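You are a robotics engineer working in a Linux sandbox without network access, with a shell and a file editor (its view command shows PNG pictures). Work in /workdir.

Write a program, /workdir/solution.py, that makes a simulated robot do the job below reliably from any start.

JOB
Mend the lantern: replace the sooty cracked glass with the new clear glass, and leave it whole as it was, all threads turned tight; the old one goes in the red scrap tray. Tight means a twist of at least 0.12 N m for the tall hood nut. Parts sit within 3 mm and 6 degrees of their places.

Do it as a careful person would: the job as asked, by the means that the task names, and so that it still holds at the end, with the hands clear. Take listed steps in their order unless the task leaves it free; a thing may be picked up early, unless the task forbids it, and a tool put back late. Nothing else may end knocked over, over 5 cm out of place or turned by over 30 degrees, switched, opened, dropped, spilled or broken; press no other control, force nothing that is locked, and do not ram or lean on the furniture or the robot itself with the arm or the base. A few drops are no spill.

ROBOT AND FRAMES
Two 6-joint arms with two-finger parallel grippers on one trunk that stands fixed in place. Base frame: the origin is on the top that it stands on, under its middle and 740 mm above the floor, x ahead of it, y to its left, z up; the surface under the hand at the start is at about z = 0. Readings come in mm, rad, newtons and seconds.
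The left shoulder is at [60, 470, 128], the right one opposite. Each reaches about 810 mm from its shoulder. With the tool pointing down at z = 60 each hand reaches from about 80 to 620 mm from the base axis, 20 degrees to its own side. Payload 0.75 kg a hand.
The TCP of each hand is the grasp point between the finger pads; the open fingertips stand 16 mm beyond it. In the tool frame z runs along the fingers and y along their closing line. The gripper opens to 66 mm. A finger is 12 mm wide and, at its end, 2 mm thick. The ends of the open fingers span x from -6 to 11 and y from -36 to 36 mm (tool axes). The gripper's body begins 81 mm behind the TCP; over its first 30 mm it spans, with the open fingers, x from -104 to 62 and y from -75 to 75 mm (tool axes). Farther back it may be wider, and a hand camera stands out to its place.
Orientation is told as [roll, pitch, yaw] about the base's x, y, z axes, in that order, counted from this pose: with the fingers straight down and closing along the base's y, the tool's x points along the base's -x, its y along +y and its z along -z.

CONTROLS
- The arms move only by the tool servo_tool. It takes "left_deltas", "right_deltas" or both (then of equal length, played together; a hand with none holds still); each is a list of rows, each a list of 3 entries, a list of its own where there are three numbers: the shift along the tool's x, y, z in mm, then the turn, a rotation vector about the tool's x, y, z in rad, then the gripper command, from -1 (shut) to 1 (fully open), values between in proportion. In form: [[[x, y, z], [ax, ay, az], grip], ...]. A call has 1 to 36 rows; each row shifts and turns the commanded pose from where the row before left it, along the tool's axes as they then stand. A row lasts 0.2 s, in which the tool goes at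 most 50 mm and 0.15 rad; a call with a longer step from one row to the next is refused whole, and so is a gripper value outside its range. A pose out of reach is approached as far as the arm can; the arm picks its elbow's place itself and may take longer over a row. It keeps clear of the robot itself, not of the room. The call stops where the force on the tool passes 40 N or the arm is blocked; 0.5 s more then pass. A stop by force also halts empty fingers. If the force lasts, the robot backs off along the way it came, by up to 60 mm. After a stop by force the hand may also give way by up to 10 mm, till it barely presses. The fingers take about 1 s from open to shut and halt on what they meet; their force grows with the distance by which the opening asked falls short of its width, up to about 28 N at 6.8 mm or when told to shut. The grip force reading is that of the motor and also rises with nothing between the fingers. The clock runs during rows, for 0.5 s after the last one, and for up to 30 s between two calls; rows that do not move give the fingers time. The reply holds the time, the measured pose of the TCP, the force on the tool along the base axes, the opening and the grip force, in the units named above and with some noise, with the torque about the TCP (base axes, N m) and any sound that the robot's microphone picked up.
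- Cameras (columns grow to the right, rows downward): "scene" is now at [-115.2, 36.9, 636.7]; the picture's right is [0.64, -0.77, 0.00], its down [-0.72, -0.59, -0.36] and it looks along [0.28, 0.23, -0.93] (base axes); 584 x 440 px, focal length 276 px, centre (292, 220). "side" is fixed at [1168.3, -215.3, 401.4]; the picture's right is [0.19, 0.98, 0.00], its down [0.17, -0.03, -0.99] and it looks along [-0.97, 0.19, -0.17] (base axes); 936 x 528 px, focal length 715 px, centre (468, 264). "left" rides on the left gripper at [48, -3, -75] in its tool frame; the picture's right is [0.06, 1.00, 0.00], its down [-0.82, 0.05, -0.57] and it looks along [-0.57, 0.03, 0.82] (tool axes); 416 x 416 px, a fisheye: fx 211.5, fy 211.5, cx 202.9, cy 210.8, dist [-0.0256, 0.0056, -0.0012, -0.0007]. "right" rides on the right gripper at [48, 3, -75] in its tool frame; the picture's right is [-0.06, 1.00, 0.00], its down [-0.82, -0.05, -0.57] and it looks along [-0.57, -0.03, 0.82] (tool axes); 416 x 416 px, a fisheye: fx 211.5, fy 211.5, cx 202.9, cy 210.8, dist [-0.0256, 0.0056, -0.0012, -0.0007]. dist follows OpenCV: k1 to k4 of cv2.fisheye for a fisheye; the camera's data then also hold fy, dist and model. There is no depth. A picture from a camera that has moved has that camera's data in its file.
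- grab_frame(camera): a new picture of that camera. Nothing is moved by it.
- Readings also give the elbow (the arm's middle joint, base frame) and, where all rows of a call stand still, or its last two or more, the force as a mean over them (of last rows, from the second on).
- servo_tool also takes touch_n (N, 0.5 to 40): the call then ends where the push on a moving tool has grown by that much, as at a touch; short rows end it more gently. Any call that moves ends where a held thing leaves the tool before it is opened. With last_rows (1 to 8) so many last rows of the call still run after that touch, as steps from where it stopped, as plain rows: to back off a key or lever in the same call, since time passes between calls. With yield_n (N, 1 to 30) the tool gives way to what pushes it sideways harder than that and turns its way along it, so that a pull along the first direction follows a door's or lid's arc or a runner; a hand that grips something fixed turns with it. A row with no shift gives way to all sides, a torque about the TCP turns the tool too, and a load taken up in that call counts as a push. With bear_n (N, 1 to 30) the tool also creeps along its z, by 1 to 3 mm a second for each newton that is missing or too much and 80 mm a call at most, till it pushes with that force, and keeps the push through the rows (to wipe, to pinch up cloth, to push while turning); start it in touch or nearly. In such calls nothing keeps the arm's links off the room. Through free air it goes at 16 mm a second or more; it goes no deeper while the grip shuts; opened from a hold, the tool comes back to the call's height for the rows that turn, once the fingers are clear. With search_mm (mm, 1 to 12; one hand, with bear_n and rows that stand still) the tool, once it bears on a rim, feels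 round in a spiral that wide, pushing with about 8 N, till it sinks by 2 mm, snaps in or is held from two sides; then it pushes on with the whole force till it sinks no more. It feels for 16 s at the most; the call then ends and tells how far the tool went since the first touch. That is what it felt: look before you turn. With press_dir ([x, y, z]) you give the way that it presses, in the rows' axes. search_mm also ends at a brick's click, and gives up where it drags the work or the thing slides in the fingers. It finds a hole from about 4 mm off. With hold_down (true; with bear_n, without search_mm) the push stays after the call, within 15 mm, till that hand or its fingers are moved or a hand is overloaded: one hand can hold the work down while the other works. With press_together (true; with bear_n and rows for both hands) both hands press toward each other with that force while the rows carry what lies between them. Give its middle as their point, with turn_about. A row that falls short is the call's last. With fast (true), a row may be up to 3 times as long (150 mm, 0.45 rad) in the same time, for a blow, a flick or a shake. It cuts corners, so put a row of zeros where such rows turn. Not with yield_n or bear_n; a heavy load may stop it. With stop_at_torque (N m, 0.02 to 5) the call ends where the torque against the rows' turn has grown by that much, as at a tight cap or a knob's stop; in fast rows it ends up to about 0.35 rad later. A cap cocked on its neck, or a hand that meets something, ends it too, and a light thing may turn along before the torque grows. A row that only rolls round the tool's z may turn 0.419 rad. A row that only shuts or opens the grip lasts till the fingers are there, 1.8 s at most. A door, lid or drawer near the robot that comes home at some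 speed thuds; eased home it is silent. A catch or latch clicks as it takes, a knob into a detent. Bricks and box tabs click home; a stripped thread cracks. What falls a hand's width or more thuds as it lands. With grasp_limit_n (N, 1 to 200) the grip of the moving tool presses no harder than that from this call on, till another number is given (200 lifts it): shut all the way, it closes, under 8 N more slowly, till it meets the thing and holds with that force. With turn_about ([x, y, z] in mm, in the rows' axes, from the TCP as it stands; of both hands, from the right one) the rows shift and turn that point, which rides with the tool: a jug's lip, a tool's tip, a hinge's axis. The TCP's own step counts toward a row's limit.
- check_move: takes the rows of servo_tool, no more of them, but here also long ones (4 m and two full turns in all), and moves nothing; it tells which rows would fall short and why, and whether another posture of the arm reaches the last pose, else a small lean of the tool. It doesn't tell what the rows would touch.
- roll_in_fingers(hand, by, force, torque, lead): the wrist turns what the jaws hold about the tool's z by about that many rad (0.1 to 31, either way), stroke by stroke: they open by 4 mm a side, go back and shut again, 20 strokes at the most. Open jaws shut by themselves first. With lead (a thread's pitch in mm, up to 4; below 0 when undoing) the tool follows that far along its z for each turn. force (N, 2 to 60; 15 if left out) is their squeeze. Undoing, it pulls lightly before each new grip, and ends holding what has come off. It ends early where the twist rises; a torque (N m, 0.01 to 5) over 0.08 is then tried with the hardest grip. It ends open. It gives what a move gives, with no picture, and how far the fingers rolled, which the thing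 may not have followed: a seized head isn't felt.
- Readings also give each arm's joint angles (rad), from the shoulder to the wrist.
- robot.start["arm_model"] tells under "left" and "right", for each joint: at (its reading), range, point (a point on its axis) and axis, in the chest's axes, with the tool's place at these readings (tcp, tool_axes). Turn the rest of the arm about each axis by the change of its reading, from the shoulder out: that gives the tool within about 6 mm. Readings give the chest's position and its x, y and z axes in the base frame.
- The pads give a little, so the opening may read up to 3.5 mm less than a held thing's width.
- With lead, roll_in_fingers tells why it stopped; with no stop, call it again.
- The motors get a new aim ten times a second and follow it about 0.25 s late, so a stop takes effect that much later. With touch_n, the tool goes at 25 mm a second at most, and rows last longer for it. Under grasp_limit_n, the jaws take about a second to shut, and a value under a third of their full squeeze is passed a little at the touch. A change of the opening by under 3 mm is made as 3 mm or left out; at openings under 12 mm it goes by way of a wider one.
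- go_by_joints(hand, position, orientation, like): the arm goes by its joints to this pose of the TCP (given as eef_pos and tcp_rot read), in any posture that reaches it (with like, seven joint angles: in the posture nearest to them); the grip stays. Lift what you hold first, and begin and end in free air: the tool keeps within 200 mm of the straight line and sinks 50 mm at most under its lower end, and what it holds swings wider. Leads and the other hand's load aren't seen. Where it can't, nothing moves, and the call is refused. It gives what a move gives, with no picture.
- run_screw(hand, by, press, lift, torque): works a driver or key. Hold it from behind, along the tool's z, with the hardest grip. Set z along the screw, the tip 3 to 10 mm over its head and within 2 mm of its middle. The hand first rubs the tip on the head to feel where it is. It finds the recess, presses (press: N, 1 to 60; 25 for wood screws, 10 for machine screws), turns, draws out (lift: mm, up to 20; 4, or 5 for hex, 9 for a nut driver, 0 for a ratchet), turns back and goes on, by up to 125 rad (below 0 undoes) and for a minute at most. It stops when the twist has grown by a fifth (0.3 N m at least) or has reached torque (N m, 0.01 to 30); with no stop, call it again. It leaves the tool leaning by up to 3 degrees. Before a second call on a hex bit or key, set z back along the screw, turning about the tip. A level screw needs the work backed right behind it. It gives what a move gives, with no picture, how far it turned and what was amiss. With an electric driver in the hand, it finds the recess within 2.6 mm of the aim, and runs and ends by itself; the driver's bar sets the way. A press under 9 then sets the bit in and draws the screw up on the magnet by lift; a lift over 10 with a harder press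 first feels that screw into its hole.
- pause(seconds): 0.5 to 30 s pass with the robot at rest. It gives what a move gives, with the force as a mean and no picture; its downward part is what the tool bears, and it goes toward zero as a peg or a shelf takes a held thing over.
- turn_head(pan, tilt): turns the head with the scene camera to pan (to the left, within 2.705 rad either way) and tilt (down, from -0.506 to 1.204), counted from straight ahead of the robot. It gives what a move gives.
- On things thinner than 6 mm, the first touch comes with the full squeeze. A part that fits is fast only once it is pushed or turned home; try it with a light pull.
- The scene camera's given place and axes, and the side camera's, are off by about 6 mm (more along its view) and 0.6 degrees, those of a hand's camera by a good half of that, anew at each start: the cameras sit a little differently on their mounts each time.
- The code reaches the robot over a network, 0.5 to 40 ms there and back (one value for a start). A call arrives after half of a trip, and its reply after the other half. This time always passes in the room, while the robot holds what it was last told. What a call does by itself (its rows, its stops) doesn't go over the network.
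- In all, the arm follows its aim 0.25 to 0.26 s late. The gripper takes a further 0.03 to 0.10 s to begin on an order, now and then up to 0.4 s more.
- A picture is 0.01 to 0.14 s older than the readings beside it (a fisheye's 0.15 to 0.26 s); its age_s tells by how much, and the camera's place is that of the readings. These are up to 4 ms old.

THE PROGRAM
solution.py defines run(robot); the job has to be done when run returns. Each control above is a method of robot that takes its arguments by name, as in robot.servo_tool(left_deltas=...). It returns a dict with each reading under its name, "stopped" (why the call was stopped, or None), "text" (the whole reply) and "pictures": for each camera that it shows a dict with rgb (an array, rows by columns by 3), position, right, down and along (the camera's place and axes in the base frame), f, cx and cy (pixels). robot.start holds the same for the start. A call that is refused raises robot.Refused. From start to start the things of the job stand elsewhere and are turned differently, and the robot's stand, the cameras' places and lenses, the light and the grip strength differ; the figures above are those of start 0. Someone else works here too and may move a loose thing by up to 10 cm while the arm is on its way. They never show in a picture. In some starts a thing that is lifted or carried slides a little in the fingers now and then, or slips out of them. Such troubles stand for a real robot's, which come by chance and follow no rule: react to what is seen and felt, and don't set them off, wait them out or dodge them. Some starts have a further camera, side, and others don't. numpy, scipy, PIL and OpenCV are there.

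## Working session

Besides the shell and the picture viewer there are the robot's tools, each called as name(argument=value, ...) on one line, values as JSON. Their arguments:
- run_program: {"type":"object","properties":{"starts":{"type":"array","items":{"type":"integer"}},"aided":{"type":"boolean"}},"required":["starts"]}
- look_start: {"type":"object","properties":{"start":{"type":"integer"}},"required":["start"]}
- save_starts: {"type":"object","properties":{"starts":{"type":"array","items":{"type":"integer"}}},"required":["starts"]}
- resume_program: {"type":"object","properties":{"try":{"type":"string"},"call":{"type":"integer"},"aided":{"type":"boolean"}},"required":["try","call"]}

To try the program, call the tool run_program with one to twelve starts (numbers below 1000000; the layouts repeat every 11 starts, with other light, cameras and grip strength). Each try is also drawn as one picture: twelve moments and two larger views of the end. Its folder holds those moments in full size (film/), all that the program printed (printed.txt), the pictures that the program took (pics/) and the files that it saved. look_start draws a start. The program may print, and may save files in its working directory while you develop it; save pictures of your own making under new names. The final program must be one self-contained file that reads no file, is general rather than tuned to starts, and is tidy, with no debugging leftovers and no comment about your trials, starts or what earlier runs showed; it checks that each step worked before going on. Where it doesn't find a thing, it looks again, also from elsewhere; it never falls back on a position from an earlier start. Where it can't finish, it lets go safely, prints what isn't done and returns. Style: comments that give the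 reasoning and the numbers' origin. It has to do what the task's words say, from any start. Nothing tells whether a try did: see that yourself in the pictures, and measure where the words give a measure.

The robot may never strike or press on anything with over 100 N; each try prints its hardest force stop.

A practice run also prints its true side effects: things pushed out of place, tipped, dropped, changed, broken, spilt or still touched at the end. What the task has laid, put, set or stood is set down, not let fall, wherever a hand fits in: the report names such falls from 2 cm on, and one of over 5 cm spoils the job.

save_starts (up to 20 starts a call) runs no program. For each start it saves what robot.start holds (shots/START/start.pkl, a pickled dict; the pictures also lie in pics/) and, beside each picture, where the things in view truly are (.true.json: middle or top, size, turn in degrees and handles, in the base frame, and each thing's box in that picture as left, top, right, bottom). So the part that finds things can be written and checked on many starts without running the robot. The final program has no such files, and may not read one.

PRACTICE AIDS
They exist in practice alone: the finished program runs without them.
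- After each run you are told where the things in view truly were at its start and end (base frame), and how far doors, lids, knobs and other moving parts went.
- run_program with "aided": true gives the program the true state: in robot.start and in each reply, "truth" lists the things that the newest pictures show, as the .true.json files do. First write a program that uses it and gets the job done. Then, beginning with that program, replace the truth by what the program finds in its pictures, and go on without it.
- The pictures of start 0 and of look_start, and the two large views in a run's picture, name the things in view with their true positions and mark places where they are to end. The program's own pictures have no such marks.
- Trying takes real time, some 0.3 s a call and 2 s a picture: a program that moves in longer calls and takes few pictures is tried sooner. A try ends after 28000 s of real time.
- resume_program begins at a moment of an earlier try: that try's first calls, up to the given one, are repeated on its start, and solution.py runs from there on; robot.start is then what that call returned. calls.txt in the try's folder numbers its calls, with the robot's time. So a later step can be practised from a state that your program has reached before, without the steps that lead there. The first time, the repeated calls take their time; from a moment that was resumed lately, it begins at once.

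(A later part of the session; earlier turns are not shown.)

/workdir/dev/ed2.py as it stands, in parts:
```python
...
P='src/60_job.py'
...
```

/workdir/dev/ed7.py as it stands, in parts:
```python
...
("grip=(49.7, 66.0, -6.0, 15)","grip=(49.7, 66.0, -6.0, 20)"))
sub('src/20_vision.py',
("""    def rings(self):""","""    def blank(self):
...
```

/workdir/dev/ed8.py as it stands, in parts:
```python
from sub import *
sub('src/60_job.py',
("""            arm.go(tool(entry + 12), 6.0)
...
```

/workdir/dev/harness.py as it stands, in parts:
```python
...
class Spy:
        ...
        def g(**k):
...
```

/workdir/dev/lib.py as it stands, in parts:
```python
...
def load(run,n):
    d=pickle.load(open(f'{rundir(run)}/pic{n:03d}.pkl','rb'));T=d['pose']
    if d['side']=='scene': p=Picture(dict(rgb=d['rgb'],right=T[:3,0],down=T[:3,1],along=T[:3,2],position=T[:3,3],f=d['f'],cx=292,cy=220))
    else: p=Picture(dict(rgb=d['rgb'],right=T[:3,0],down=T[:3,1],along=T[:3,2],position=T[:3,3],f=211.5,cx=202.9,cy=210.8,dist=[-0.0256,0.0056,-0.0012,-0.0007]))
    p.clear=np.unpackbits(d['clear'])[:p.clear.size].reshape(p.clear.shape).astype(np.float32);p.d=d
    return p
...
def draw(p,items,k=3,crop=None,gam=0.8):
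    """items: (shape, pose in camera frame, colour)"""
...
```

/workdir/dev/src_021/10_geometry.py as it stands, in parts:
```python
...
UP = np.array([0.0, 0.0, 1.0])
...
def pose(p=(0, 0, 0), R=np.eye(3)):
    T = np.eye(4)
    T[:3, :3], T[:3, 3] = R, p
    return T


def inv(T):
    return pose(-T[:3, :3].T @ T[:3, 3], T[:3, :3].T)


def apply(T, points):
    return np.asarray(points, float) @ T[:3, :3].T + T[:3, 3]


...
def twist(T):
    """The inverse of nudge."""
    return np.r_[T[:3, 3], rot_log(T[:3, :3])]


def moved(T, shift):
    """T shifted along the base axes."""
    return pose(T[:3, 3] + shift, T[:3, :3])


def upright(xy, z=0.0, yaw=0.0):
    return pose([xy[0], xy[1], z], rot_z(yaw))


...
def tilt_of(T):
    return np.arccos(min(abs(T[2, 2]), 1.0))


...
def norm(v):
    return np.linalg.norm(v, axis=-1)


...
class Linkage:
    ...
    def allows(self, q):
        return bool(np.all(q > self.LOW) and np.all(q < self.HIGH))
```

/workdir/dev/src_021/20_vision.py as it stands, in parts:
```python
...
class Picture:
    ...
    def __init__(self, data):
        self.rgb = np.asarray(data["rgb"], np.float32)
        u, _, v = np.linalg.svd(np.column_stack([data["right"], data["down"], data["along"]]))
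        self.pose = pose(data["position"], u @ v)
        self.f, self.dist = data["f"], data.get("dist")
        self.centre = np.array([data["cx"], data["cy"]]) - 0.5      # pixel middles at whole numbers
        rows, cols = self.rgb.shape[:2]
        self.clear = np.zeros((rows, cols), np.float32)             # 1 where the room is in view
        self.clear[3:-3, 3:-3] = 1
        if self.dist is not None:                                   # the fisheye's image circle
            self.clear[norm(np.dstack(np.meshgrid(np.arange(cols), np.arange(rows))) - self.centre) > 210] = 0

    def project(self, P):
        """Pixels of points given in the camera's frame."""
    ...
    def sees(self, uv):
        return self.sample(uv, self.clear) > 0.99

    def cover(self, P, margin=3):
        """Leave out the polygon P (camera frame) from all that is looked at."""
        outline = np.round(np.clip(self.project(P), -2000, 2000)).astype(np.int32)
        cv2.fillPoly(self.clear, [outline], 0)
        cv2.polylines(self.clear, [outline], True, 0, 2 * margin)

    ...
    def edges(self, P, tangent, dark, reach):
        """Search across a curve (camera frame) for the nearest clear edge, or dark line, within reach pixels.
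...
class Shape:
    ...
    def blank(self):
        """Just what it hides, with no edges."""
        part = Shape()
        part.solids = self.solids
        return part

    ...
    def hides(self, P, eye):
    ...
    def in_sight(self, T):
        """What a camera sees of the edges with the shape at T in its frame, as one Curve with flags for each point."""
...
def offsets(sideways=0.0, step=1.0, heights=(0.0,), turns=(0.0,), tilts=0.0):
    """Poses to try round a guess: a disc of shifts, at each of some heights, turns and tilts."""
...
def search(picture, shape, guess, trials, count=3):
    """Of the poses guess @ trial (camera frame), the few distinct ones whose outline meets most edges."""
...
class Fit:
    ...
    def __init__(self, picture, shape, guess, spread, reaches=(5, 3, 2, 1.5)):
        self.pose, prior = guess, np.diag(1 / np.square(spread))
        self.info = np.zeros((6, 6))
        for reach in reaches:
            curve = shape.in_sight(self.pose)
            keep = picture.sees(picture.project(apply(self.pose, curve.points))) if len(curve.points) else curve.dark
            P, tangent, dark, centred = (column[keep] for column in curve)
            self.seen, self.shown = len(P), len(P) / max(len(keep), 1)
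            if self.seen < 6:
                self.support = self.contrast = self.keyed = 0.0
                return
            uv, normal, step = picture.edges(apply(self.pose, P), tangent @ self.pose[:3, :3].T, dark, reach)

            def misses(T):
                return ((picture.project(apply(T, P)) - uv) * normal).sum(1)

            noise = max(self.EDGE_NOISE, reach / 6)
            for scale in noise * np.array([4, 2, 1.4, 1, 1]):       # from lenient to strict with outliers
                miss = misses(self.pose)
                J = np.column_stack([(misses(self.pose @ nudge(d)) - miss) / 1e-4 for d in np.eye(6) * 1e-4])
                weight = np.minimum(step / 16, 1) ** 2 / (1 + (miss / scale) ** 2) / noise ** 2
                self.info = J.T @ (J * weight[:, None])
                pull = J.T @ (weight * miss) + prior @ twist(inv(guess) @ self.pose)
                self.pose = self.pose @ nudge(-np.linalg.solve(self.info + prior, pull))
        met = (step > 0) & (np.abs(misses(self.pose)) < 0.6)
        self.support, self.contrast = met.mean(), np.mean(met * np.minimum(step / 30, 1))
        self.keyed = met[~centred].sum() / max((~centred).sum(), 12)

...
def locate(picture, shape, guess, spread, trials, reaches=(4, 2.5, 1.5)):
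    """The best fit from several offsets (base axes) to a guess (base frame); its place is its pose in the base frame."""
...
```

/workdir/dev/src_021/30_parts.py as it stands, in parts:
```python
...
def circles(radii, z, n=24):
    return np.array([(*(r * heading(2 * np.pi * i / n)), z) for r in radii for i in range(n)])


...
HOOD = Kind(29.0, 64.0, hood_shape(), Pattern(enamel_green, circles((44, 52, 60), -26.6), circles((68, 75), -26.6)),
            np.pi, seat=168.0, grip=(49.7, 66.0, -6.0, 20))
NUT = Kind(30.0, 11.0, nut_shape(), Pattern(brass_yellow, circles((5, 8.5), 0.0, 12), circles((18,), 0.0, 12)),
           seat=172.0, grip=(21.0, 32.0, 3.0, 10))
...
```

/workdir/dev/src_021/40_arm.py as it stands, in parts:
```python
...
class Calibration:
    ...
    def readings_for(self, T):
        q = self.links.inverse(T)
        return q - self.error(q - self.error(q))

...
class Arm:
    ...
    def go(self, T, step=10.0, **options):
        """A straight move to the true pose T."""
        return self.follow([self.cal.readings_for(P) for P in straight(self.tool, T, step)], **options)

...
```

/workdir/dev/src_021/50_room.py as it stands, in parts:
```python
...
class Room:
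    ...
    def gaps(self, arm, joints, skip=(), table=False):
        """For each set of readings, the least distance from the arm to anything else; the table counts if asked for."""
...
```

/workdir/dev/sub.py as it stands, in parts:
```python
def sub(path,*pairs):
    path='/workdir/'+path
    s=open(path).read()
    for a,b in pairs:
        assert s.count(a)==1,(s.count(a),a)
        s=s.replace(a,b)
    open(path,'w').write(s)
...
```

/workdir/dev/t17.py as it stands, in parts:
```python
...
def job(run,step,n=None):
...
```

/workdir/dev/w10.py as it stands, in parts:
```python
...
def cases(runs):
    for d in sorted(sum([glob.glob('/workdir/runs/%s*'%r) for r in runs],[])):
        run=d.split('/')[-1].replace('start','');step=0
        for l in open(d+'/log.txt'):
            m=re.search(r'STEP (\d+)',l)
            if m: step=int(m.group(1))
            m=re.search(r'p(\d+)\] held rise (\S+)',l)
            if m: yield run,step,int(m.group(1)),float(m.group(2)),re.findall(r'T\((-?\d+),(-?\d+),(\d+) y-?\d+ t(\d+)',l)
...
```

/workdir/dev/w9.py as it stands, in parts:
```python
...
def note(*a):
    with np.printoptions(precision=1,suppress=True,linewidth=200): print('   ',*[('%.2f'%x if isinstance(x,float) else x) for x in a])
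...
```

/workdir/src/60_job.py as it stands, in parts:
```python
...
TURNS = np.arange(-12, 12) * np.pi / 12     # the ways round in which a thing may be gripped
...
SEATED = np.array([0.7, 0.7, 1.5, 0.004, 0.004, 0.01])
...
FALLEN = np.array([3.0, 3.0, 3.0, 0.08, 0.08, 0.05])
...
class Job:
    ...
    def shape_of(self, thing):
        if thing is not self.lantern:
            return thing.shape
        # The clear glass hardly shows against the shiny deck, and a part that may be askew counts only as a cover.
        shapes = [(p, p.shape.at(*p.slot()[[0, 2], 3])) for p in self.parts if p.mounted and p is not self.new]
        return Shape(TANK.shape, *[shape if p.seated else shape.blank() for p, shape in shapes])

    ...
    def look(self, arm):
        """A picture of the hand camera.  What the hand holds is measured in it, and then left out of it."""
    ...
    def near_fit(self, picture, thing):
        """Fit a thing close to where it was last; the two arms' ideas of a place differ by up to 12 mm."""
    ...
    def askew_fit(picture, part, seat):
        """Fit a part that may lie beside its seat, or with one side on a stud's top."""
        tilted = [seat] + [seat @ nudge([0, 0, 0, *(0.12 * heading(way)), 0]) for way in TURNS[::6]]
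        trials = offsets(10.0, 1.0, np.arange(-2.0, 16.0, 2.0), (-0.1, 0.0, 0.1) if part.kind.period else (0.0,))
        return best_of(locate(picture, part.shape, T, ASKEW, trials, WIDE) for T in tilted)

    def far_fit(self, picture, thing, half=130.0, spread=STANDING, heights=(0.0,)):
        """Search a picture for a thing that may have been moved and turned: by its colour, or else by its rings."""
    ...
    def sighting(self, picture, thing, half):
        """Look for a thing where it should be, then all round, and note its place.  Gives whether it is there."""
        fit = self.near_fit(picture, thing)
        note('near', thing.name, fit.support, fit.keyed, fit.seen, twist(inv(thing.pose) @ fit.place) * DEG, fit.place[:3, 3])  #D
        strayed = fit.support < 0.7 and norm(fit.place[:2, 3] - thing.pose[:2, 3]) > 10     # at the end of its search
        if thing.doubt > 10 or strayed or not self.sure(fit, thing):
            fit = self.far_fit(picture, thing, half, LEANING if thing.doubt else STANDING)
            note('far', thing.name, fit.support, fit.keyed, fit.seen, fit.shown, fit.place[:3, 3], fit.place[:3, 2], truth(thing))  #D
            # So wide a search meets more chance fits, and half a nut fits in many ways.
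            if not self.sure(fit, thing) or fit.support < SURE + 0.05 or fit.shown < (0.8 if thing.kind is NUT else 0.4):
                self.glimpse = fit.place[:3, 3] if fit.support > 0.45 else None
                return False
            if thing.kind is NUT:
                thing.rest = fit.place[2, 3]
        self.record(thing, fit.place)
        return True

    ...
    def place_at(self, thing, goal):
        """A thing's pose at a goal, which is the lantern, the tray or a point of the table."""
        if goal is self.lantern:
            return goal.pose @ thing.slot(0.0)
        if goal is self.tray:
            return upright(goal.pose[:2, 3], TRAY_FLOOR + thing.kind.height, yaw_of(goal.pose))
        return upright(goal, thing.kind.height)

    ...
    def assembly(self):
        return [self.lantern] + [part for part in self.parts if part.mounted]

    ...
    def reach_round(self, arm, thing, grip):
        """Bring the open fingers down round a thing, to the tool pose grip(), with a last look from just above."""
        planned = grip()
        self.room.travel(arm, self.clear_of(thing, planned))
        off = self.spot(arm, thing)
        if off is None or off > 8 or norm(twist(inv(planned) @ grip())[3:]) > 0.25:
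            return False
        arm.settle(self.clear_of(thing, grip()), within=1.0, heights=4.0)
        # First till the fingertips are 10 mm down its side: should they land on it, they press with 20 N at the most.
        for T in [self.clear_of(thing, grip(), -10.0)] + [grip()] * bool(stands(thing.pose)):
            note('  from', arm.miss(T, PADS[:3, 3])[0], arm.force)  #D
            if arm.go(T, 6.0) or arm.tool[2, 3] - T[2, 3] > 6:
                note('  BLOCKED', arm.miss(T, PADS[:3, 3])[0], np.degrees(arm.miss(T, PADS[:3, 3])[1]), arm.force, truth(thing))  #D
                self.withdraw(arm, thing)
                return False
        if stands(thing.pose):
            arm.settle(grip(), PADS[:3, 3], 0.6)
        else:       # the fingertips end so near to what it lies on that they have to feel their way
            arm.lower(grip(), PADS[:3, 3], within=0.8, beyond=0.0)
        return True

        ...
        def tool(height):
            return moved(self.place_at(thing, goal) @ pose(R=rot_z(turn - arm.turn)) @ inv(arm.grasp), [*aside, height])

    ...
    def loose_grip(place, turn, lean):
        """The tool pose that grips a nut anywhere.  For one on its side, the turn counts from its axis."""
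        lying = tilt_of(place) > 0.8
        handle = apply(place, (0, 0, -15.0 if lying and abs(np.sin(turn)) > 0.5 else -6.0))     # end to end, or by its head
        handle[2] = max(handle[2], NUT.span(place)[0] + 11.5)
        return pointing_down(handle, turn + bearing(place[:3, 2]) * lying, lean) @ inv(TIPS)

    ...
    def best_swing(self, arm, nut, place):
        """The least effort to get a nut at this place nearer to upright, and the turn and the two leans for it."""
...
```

View /workdir/dev/m.png

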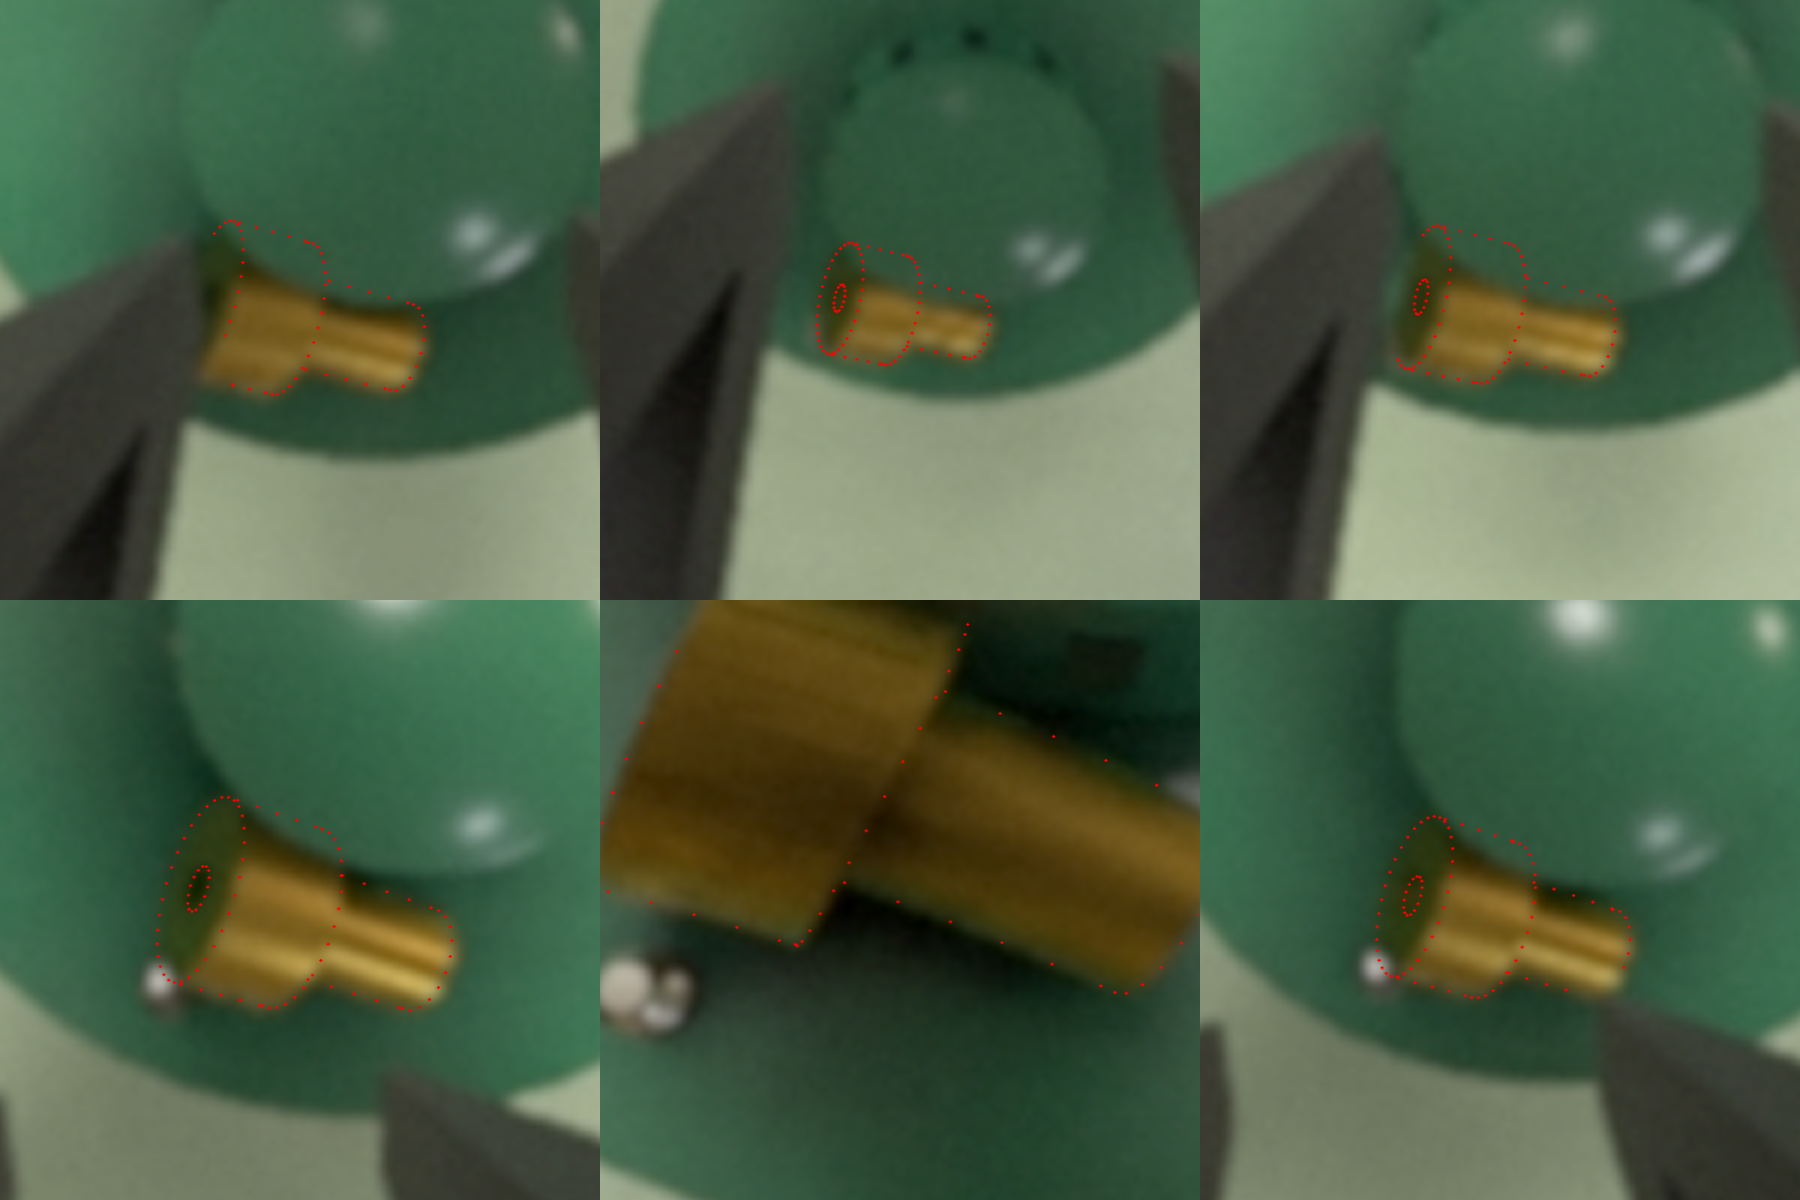

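```bash
cd /workdir && cp -r src dev/src_023 && cd dev && cat > e1.py <<'E'
from sub import *
sub('src/20_vision.py',
("""            self.clear[norm(np.dstack(np.meshgrid(np.arange(cols), np.arange(rows))) - self.centre) > 210] = 0
""","""            self.clear[norm(np.dstack(np.meshgrid(np.arange(cols), np.arange(rows))) - self.centre) > 210] = 0
        self.screens = []       # shapes that hide what is behind them, each with its pose in the camera's frame
"""),
("""    def cover(self, P, margin=3):""","""    def shows(self, P):
        \"\"\"Which points (camera frame) are in view, and behind no screen.\"\"\"
        hidden = [shape.hides(apply(inv(T), P), inv(T)[:3, 3]) for shape, T in self.screens]
        return self.sees(self.project(P)) & ~np.any(hidden, axis=0)

    def cover(self, P, margin=3):"""),
("""keep = picture.sees(picture.project(apply(self.pose, curve.points))) if len(curve.points) else curve.dark""",
 """keep = picture.shows(apply(self.pose, curve.points)) if len(curve.points) else curve.dark"""))
sub('src/60_job.py',
("""        fit = self.near_fit(picture, thing)
        note('near',""","""        if thing.kind is NUT and self.hood.mounted:
            picture.screens = [(HOOD.shape, inv(picture.pose) @ self.hood.pose)]
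        fit = self.near_fit(picture, thing)
        note('near',"""),
("""fit.shown < (0.8 if thing.kind is NUT else 0.4)""","""fit.shown < (0.7 if thing.kind is NUT else 0.4)"""),
("""[shape if p.seated else shape.blank() for p, shape in shapes]""","""[shape if p.seated and not p.doubt else shape.blank() for p, shape in shapes]"""),
("""and a part that may be askew counts only as a cover.""","""and a part that may be askew counts only as a cover."""),
("""if arm.go(T, 6.0) or arm.tool[2, 3] - T[2, 3] > 6:""","""if arm.go(T, 6.0) or (arm.tool[2, 3] - T[2, 3] > 4 and arm.force[2] > 9):       # friction gives up to 5 N"""),
)
E
python3 e1.py; cat > w13.py <<'E'
from t17 import *
import sys,time
run='023_60'
T=load(run,133).d['things']['first nut'][0]
for n in map(int,sys.argv[1:]):
    j=job(run,10,n);p=load(run,n);nut=j.nuts[0];nut.mounted=False;nut.pose=upright([256,8],30);nut.doubt=30;nut.rest=30
    p.screens=[(HOOD.shape,inv(p.pose)@j.hood.pose)];t0=time.time()
    f=j.far_fit(p,nut,140)
    print(n,'far %.2f %.2f %d %.2f'%(f.support,f.keyed,f.seen,f.shown),f.place[:3,3],f.place[:3,2],'%.0fs'%(time.time()-t0),end=' | ')
    nut.pose=T;f=j.near_fit(p,nut)
    print('near %.2f %.2f %d %.2f'%(f.support,f.keyed,f.seen,f.shown),f.place[:3,3],f.place[:3,2])
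j=job(run,10,133);nut=j.nuts[0];arm=j.main;arm.width=42
print(j.best_swing(arm,nut,T))
for turn in TURNS[::6]:
    for lean in (0,-0.65,0.45):
        G=j.loose_grip(T,turn,lean);q=[arm.cal.readings_for(moved(G,3*UP))]
        print('%.2f %.2f'%(turn,lean),arm.links.allows(q[0]),j.room.gaps(arm,q,[nut]),j.room.gaps(arm,q,[nut,j.hood]),j.room.gaps(arm,q,[nut]+j.assembly()),G[:3,3])
E
python3 w13.py 112 113 114 130 131 132 133 134 135
```

```text
112 far 0.34 0.58 86 0.88 [219.23   4.75 158.17] [-0.95  0.21  0.24] 20s | near 0.44 0.00 9 0.09 [241.45 -27.6  149.44] [ 0.67 -0.71  0.24]
113 far 0.67 0.75 73 0.72 [213.53  -7.24 157.63] [-0.81  0.58 -0.  ] 15s | near 0.47 0.08 15 0.15 [246.54 -16.9  154.99] [ 0.65 -0.72  0.26]
114 far 0.50 0.58 76 0.78 [240.78 -14.37 153.73] [ 0.74 -0.63  0.22] 14s | near 0.29 0.08 14 0.15 [230.59  -6.13 160.  ] [ 0.65 -0.72  0.25]
130 far 0.48 0.72 92 0.94 [241.33 -16.44 155.36] [ 0.82 -0.58 -0.01] 16s | near 0.52 0.25 23 0.24 [247.88  -9.18 155.33] [ 0.52 -0.81  0.27]
131 far 0.54 0.50 70 0.73 [240.01 -17.59 156.23] [ 0.57 -0.79  0.24] 15s | near 0.35 0.08 17 0.18 [251.7  -16.55 148.58] [ 0.62 -0.72  0.3 ]
132 far 0.75 0.76 55 0.82 [239.63 -16.41 155.22] [ 0.67 -0.71  0.24] 25s | near 0.25 0.00 12 0.16 [251.95 -15.4  161.28] [ 0.69 -0.71  0.16]
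133 far 0.48 0.58 84 0.85 [240.2  -15.84 153.58] [ 0.73 -0.64  0.23] 17s | near 0.41 0.17 17 0.18 [249.05 -10.63 154.14] [ 0.62 -0.73  0.29]
134 far 0.71 0.79 41 0.51 [239.55 -16.08 155.61] [ 0.66 -0.72  0.22] 20s | near 0.00 0.00 1 0.01 [226.63 -17.41 159.72] [ 0.67 -0.71  0.24]
135 far 0.30 0.62 63 0.64 [ 200.11 -101.07  154.98] [ 0.8  -0.56  0.23] 11s | near 0.00 0.00 0 0.00 [236.63 -29.41 149.22] [ 0.67 -0.71  0.24]
(np.float64(10.034400887243107), np.float64(1.5707963267948966), 0.0, 0.0)
-3.14 0.00 True [-11.57] [-5.57] [172.91] [233.23  -9.62 162.78]
-3.14 -0.65 True [-13.9] [-7.9] [130.51] [229.99  -6.18 158.82]
-3.14 0.45 True [-10.15] [-4.15] [192.21] [236.16 -12.73 163.4 ]
-1.57 0.00 True [3.05] [9.14] [167.64] [227.1   -8.22 162.16]
-1.57 -0.65 True [3.15] [7.48] [127.09] [223.65 -11.46 158.2 ]
-1.57 0.45 False [-0.42] [5.58] [150.84] [230.2   -5.29 162.78]
0.00 0.00 True [-11.57] [-5.57] [187.7] [238.03 -14.72 162.78]
0.00 -0.65 True [-13.9] [-7.9] [168.71] [241.28 -18.16 158.82]
0.00 0.45 True [-10.15] [-4.15] [153.81] [235.11 -11.62 163.4 ]
1.57 0.00 True [7.4] [10.57] [181.22] [232.19  -3.41 162.16]
1.57 -0.65 False [-19.06] [-13.09] [141.66] [235.63  -0.17 158.2 ]
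1.57 0.45 True [8.61] [11.76] [147.57] [229.09  -6.34 162.78]
```

```bash
cd /workdir/dev && cat > w12.py <<'E'
from t17 import *
import sys
run='023_60'
T=load(run,133).d['things']['first nut'][0]
ims=[]
for n in map(int,sys.argv[1:]):
    p=load(run,n);H=inv(p.pose)@p.d['things']['hood'][0]
    ims.append(draw(p,[(circles((25,),-7,60),H,(255,0,0)),(circles((25,),-12,60),H,(255,255,0)),(circles((25,),-26.6,60),H,(0,255,255)),(circles((16,),-2,40),H,(255,0,255))],k=3,crop=200,gam=0.6))
while len(ims)%3: ims.append(0*ims[0])
Image.fromarray(np.vstack([np.hstack(ims[i:i+3]) for i in range(0,len(ims),3)])).save('m.png')
E
python3 w12.py 112 113 131 130 132 134
```

```text
(no output)
```

View /workdir/dev/m.png

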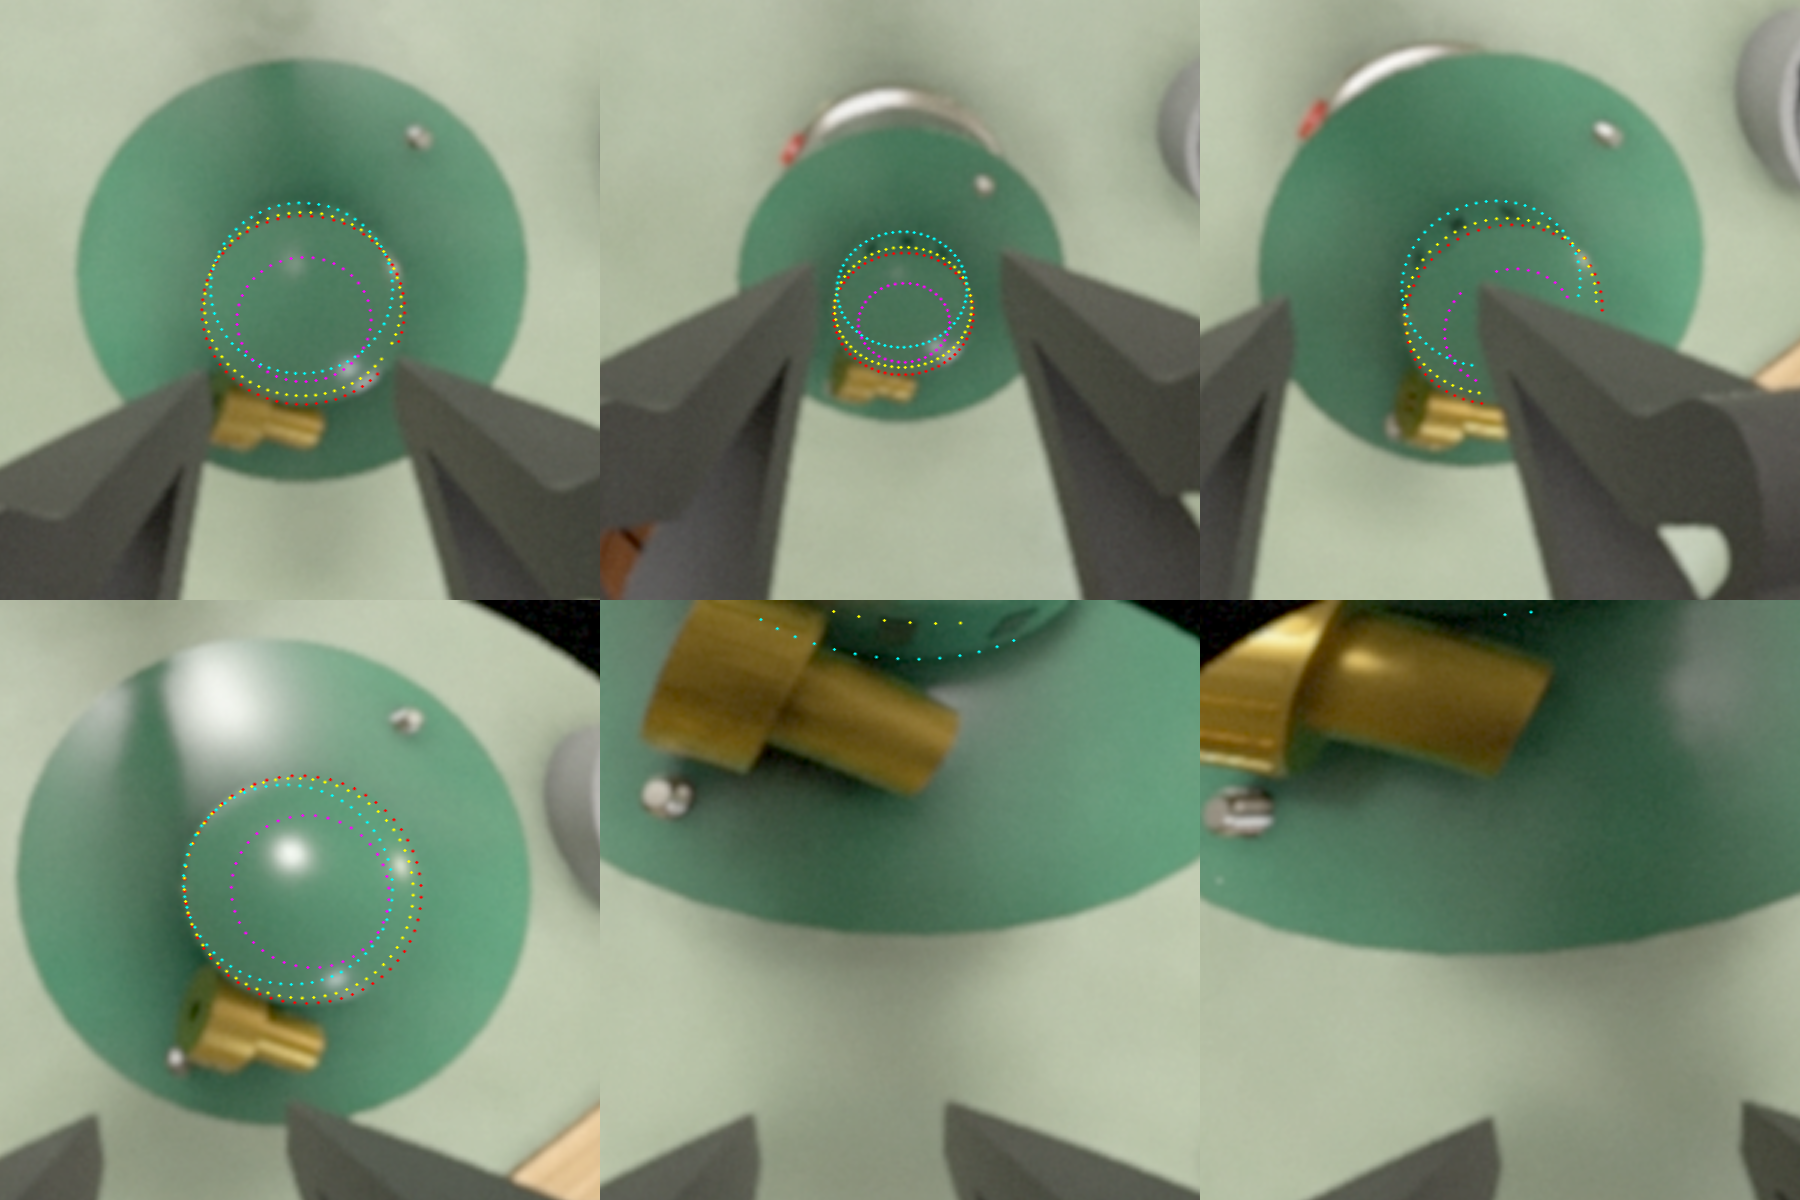

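```bash
cd /workdir/dev && cat > w14.py <<'E'
from t17 import *
import sys,time
run='023_60'
T=load(run,133).d['things']['first nut'][0];ims=[]
for n in map(int,sys.argv[1:]):
    j=job(run,10,n);p=load(run,n);nut=j.nuts[0];nut.mounted=False;nut.pose=T
    p.screens=[(HOOD.shape,inv(p.pose)@j.hood.pose)]
    f=j.near_fit(p,nut);g=locate(p,NUT.shape,T,FALLEN,offsets(2.,1.,(-2.,0.,2.)))
    for x in (f,g): print(n,'near %.2f %.2f %d %.2f'%(x.support,x.keyed,x.seen,x.shown),x.place[:3,3],x.place[:3,2])
    c=NUT.shape.in_sight(g.pose);P=apply(g.pose,c.points);k=p.shows(P);P=P[k]
    uv,nn,st=p.edges(P,c.tangents[k]@g.pose[:3,:3].T,c.dark[k],1.5);miss=((p.project(P)-uv)*nn).sum(1);met=(st>0)&(abs(miss)<.6)
    ims.append(draw(p,[(P[met],np.eye(4),(0,0,255)),(P[~met&(st>0)],np.eye(4),(255,0,0)),(np.vstack([P[st==0],P[:1]]),np.eye(4),(255,255,255))],k=8,crop=74,gam=0.7))
while len(ims)%3: ims.append(0*ims[0])
Image.fromarray(np.vstack([np.hstack(ims[i:i+3]) for i in range(0,len(ims),3)])).save('m.png')
E
python3 w14.py 112 113 114 130 131 133
```

```text
112 near 0.74 0.50 38 0.39 [238.79 -19.27 161.09] [ 0.7  -0.67  0.26]
112 near 0.72 0.58 36 0.37 [239.1  -18.57 159.78] [ 0.7  -0.67  0.25]
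113 near 0.62 0.50 73 0.73 [239.34 -17.07 154.39] [ 0.69 -0.7   0.2 ]
113 near 0.59 0.50 70 0.71 [239.28 -16.85 153.66] [ 0.68 -0.71  0.19]
114 near 0.59 0.58 63 0.64 [236.26 -23.79 166.73] [ 0.66 -0.7   0.29]
114 near 0.52 0.50 63 0.64 [238.28 -19.34 159.64] [ 0.69 -0.68  0.24]
130 near 0.67 0.38 90 0.92 [239.37 -17.07 156.63] [ 0.64 -0.74  0.21]
130 near 0.67 0.38 90 0.92 [239.37 -17.05 156.56] [ 0.64 -0.74  0.21]
131 near 0.58 0.42 57 0.59 [239.97 -13.82 149.91] [ 0.68 -0.71  0.22]
131 near 0.59 0.42 61 0.64 [238.91 -16.64 153.73] [ 0.68 -0.71  0.21]
133 near 0.56 0.33 81 0.82 [239.1  -17.76 155.81] [ 0.7  -0.69  0.21]
133 near 0.51 0.43 71 0.72 [239.81 -13.15 146.77] [ 0.63 -0.77  0.09]
```

View /workdir/dev/m.png

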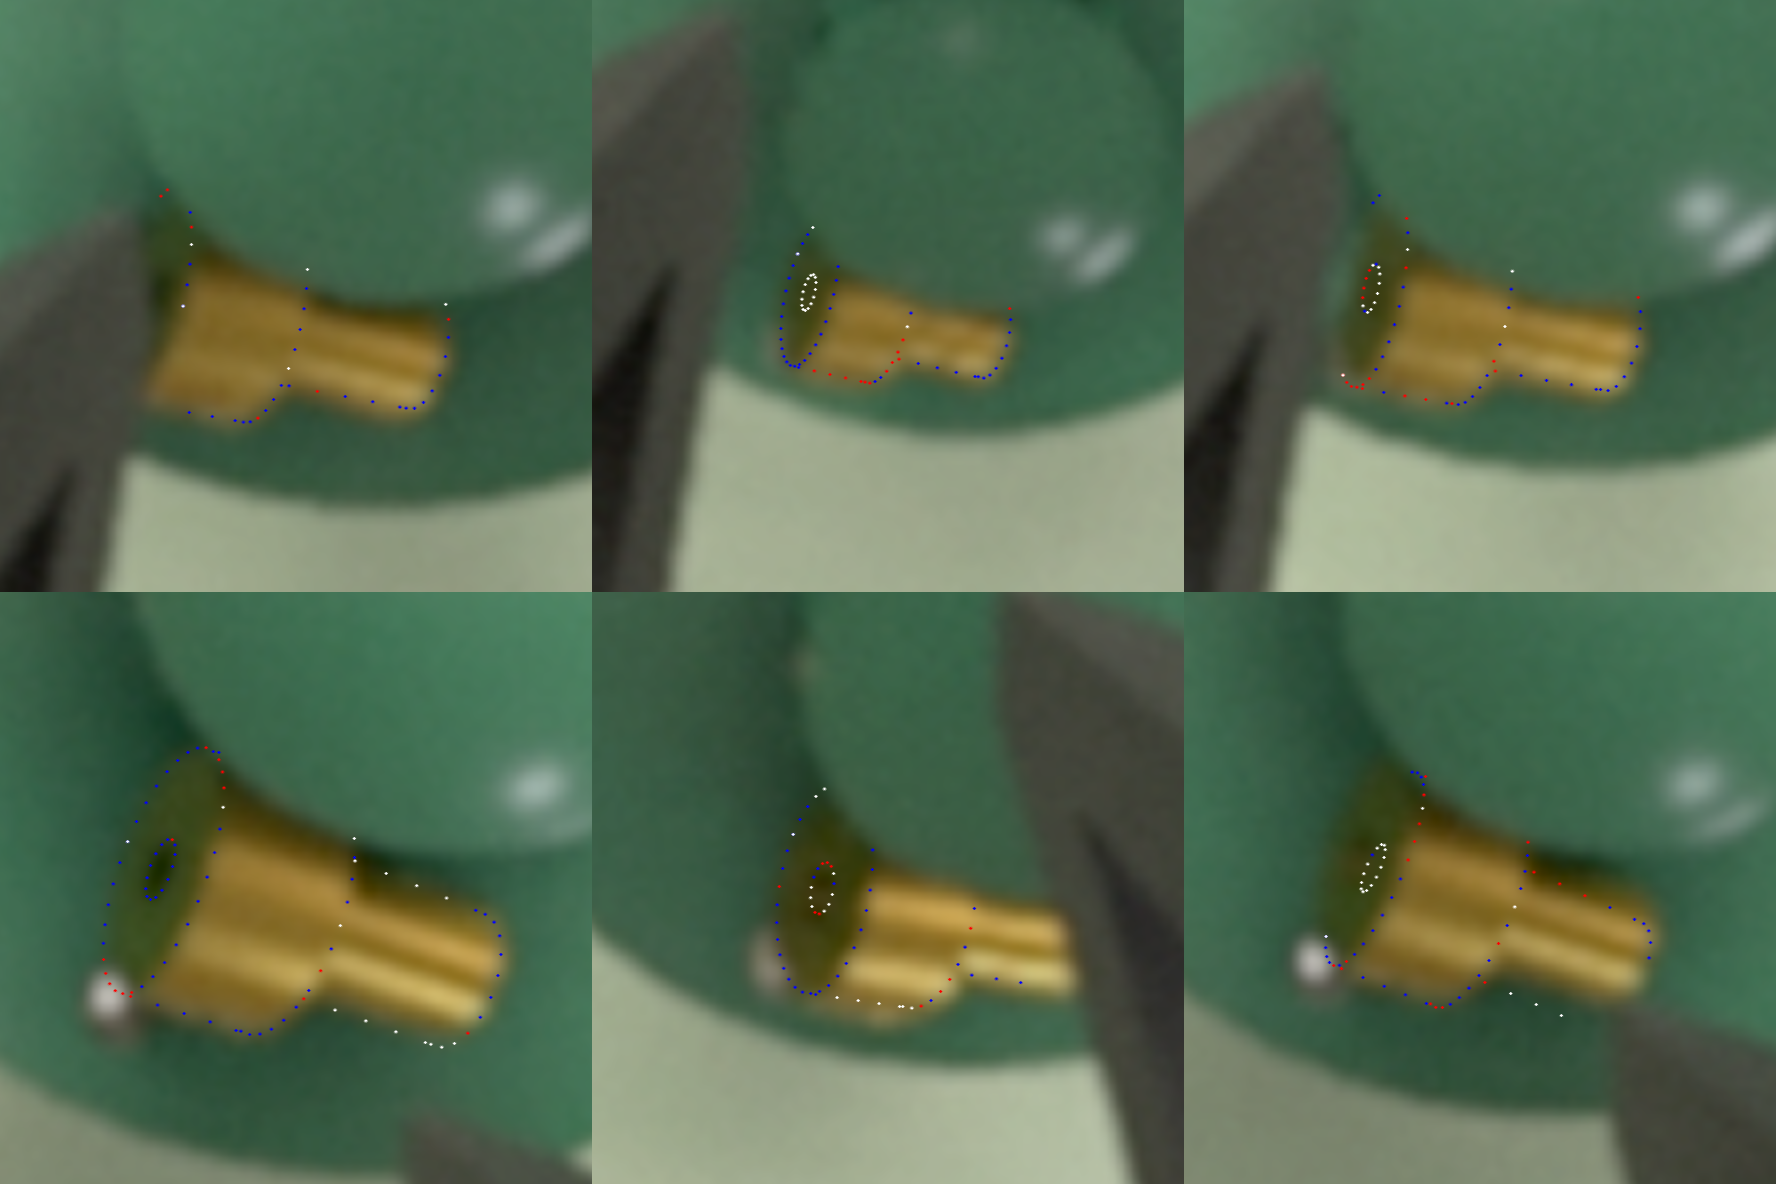

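```bash
cd /workdir/dev && cat > w15.py <<'E'
from t17 import *
import sys,re
from multiprocessing import Pool
def one(a):
    run,step,n=a
    j=job(run,step,n);p=load(run,n);arm=[a for a in j.arms if a.side==p.d['side']][0]
    for t in j.parts: t.seated=True;t.doubt=0
    if arm.load: arm.look=lambda:p;p=j.look(arm)
    seat=j.place_at(j.hood,j.lantern)
    f=j.askew_fit(p,j.hood,seat);g=locate(p,HOOD.shape,seat,SEATED,offsets(3.,1.,(-2.,0.,2.)))
    o=inv(seat)@f.place
    return '%s %d hood %.2f %.2f %d tilt %.1f'%(run,n,f.support,f.keyed,f.seen,np.degrees(tilt_of(o)))+str(twist(o)*[1,1,1,57,57,57])+str(apply(o,[(52,0,-26.6),(-52,0,-26.6)])[:,2]+26.6)+' home %.2f'%g.support
jobs=[]
for d in sorted(glob.glob('/workdir/runs/02[13]_start*')):
    L=open(d+'/log.txt').read().split('\n');step=0;run=d[-11:].replace('start','')
    for i,l in enumerate(L):
        m=re.search(r'STEP (\d+)',l)
        if m: step=int(m.group(1))
        if step==10 and 'lowered' in l: jobs.append((run,step,int(re.search(r' p(\d+)\]',l).group(1))+1))
print('\n'.join(Pool(4).map(one,jobs)))
E
nproc; python3 w15.py
```

```text
2
021_44 81 hood 0.96 0.58 91 tilt 0.3[ 0.67 -0.2  -0.01 -0.23  0.11 -0.56][-0.11  0.09] home 0.96
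021_50 101 hood 0.99 0.75 91 tilt 1.0[ 1.73  1.75 -0.18 -0.8   0.53 -0.93][-0.65  0.29] home 1.00
021_50 106 hood 0.98 0.75 92 tilt 0.5[-0.9  -0.54  0.48  0.45  0.08  1.43][0.41 0.55] home 0.96
021_53 85 hood 0.90 0.17 92 tilt 0.3[ 0.72  0.29 -0.53  0.28  0.2  -6.4 ][-0.72 -0.33] home 0.94
021_54 96 hood 0.96 0.58 99 tilt 0.4[-0.89  0.2   0.21  0.25 -0.36  0.74][ 0.54 -0.12] home 0.97
021_55 85 hood 0.96 0.25 82 tilt 0.5[ 0.72 -0.04 -0.17 -0.01  0.5   3.59][-0.63  0.29] home 0.98
021_56 87 hood 0.91 0.00 89 tilt 0.8[ 1.75  0.81  0.11 -0.04  0.76  5.65][-0.58  0.8 ] home 0.92
021_57 90 hood 0.92 0.25 86 tilt 0.2[-0.28 -0.    0.18  0.15  0.01 -5.54][0.16 0.2 ] home 1.00
021_58 107 hood 0.96 0.33 89 tilt 0.0[ 0.63  0.19  0.05  0.03 -0.   -5.09][0.05 0.05] home 0.98
023_59 91 hood 0.88 0.60 108 tilt 0.5[-0.14  0.19  0.32 -0.46 -0.12  0.96][0.43 0.21] home 0.89
023_60 101 hood 0.91 0.00 58 tilt 1.6[-0.03 -0.52  0.95 -1.01 -1.28 -5.62][ 2.18 -0.25] home 0.86
023_60 105 hood 0.85 0.33 62 tilt 0.6[-0.1  -0.15  0.01  0.3  -0.48 -0.11][ 0.45 -0.42] home 0.86
023_60 111 hood 0.85 0.67 53 tilt 4.6[-2.27  2.28  4.94 -2.08 -4.11  1.23][8.75 1.31] home 0.74
023_61 96 hood 1.00 0.00 63 tilt 0.2[ 0.01  0.92 -0.02 -0.23 -0.   -0.  ][-0.02 -0.03] home 1.00
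023_62 77 hood 0.99 0.00 80 tilt 1.3[ 1.07  0.57 -0.18  0.26  1.3   5.78][-1.34  0.99] home 0.96
023_63 111 hood 0.96 0.00 80 tilt 5.5[ 4.17 -2.17  5.4   1.21  5.33  5.61][ 0.73 10.32] home 0.59
023_64 102 hood 1.00 0.00 65 tilt 1.1[ 2.12  0.98  0.32 -0.57  0.97 -0.  ][-0.56  1.21] home 1.00
023_65 89 hood 0.98 0.50 104 tilt 0.4[ 0.72  0.49 -0.2   0.37 -0.08  1.77][-0.13 -0.28] home 0.98
023_66 79 hood 1.00 0.00 80 tilt 0.6[ 0.72 -0.46 -0.47  0.43  0.38  0.  ][-0.82 -0.12] home 1.00
```

```bash
cd /workdir && python3 - <<'E'
import glob,re
for d in sorted(glob.glob('runs/02[13]_start*')):
    L=open(d+'/log.txt').read().split('\n');step=0;out=[]
    for i,l in enumerate(L):
        m=re.search(r'STEP (\d+)',l)
        if m: step=int(m.group(1));out.append('\n   ') if step in(2,3) else 0
        if step in(2,3):
            if 'broke' in l: out.append('broke '+l.split(' tw ')[1])
            if 'gripped' in l: out.append(re.search(r'rise (\S+)',l).group(1))
            if 'held rise' in l: out.append('h'+re.search(r'held rise (\S+)',l).group(1))
            if 'STOP' in l or 'SLIP' in l: out.append(l[l.index(']')+1:][:40])
    print(d[5:],*out)
E
```

```text
021_start44 
    0.37 broke -0.000 w 20.60 33.10 0.39 0.90 1.46 2.04 2.56 3.39 4.17 h4.39 h10.49 
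    0.18 broke -0.001 w 19.40 33.20 -0.01 0.50 0.95 1.83 2.45 2.98 3.88 4.44 h3.32 h9.71
021_start50 
    -0.28 broke -0.029 w 19.50 32.70 -0.40 0.32 0.79 1.64 2.46 3.13 3.75 4.56 h4.84 h10.81 
    0.61 broke -0.029 w 19.50 33.40 0.80 1.22 1.48 1.81 2.04 2.34 2.86 3.01 3.28 3.62 4.13 4.41 h5.95 h11.76
021_start53 
    1.48 broke -0.020 w 20.80 32.60 1.69 1.87 2.32 3.04 3.54 4.45 h3.27 h3.61 4.41 h3.68 h9.96 
    -0.62 broke -0.081 w 20.80 33.10 -0.54 0.68 0.94 1.76 2.41 2.92 4.06 h3.76 h10.47
021_start54 
    -0.28 broke -0.011 w 20.70 33.30 -0.33 0.25 0.98 1.74 2.36 3.31 3.97 h4.44 h10.21  STOP servo_tool {} stopped in row 22 (r  SLIP first nut [  71.2 -203.6   66.3]  STOP servo_tool {} stopped in row 8 (ri  SLIP first nut [ 320.9 -430.8   35.5] 
    0.19 broke -0.000 w 19.40 33.50 0.31 0.61 1.47 2.13 2.81 3.66 4.30 h5.59 h10.71
021_start55 
    0.23 broke -0.033 w 20.80 33.40 0.37 0.71 1.25 1.97 2.65 3.37 3.89 4.34 h5.29 h10.88 
    -0.18 broke -0.075 w 19.40 32.40 -0.12 0.35 0.99 1.54 2.35 2.91 3.62 4.28 h3.60 h8.43
021_start56 
    0.57 broke -0.009 w 19.80 32.60 0.71 1.16 1.74 2.51 3.00 3.85 4.56 h3.83 h9.96 
    -0.80 broke -0.018 w 19.40 33.20 -0.63 -0.03 0.74 1.37 2.05 2.73 3.44 3.90 4.18 h5.71 h11.87
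021_start57 
    0.60 broke -0.045 w 20.50 32.40 0.78 1.31 1.78 2.31 2.98 3.75 4.47 h3.76 h10.73 
    -0.59 broke -0.029 w 19.40 33.10 -0.53 0.31 1.16 1.69 2.24 3.18 3.97 h4.84 h10.65
021_start58 
    1.09 broke -0.066 w 20.80 33.30 1.24 1.89 2.61 3.13 3.58 4.29 h3.27 h3.92 4.25 h3.56 h9.52 
    -0.50 broke -0.019 w 20.80 32.80 -0.32 0.34 1.45 1.79 2.76 3.26 4.18 h3.91 h8.71
023_start59 
    -0.28 broke -0.006 w 19.50 32.90 -0.00 0.44 1.11 1.85 2.54 3.12 3.78 4.30 h5.74 h11.58 
    0.20 broke -0.052 w 19.80 33.30 0.20 0.58 1.12 1.99 2.78 3.27 4.07 h4.42 h9.00
023_start60 
    0.82 broke -0.048 w 19.50 31.30 1.27 1.79 2.53 2.87 3.64 4.57 h5.19 h5.64 4.96 h5.63 h15.19 
    0.18 broke -0.010 w 19.50 30.50 0.01 0.38 1.27 1.96 2.64 3.43 3.93 h3.79 h10.30
023_start61 
    -0.49 broke -0.071 w 19.80 28.10 -0.36 0.21 0.77 1.47 2.23 2.89 3.52 4.16 h5.28 h11.53 
    0.19 broke -0.029 w 19.40 27.80 0.50 0.70 1.09 1.29 1.65 2.51 2.65 2.88 3.40 3.80 4.12 4.46 h5.53 h10.08
023_start62 
    0.86 broke -0.089 w 19.90 32.60 0.88 1.25 1.78 2.28 3.06 3.66 4.49 h3.84 h9.65 
    -0.62 broke -0.056 w 19.60 33.00 -0.44 0.39 1.02 1.67 2.60 3.02 4.05 h4.39 h11.01
023_start63 
    0.40 broke -0.057 w 19.60 29.00 0.49 1.15 1.75 2.27 2.89 3.68 4.43 h3.89 h8.42 
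    -0.38 broke -0.014 w 19.60 28.70 -0.49 0.39 0.96 1.92 2.54 2.87 3.94 h3.72 h10.51
023_start64 
    0.73 broke -0.052 w 21.00 24.80 0.89 1.42 2.07 2.57 3.26 3.70 4.36 h3.91 h10.61 
    -0.54 broke -0.046 w 21.00 24.90 -0.36 0.18 1.05 1.49 2.23 3.11 3.74 4.09 h5.39 h11.21
023_start65 
    -0.06 broke -0.013 w 21.10 21.90 -0.15 0.29 0.90 1.81 2.65 3.31 3.79 4.44 h4.33 h9.91 
    0.04 broke -0.089 w 19.70 21.10 -0.07 0.51 1.07 1.69 2.39 2.99 3.54 4.25 h7.59 h14.24
023_start66 
    0.24 broke -0.024 w 20.80 23.70 0.18 0.56 1.29 2.05 2.80 3.50 4.00 h4.30 h9.35 
    0.05 broke -0.069 w 19.60 23.90 0.05 0.62 1.27 1.80 2.47 3.17 3.93 h3.69 h8.91
```

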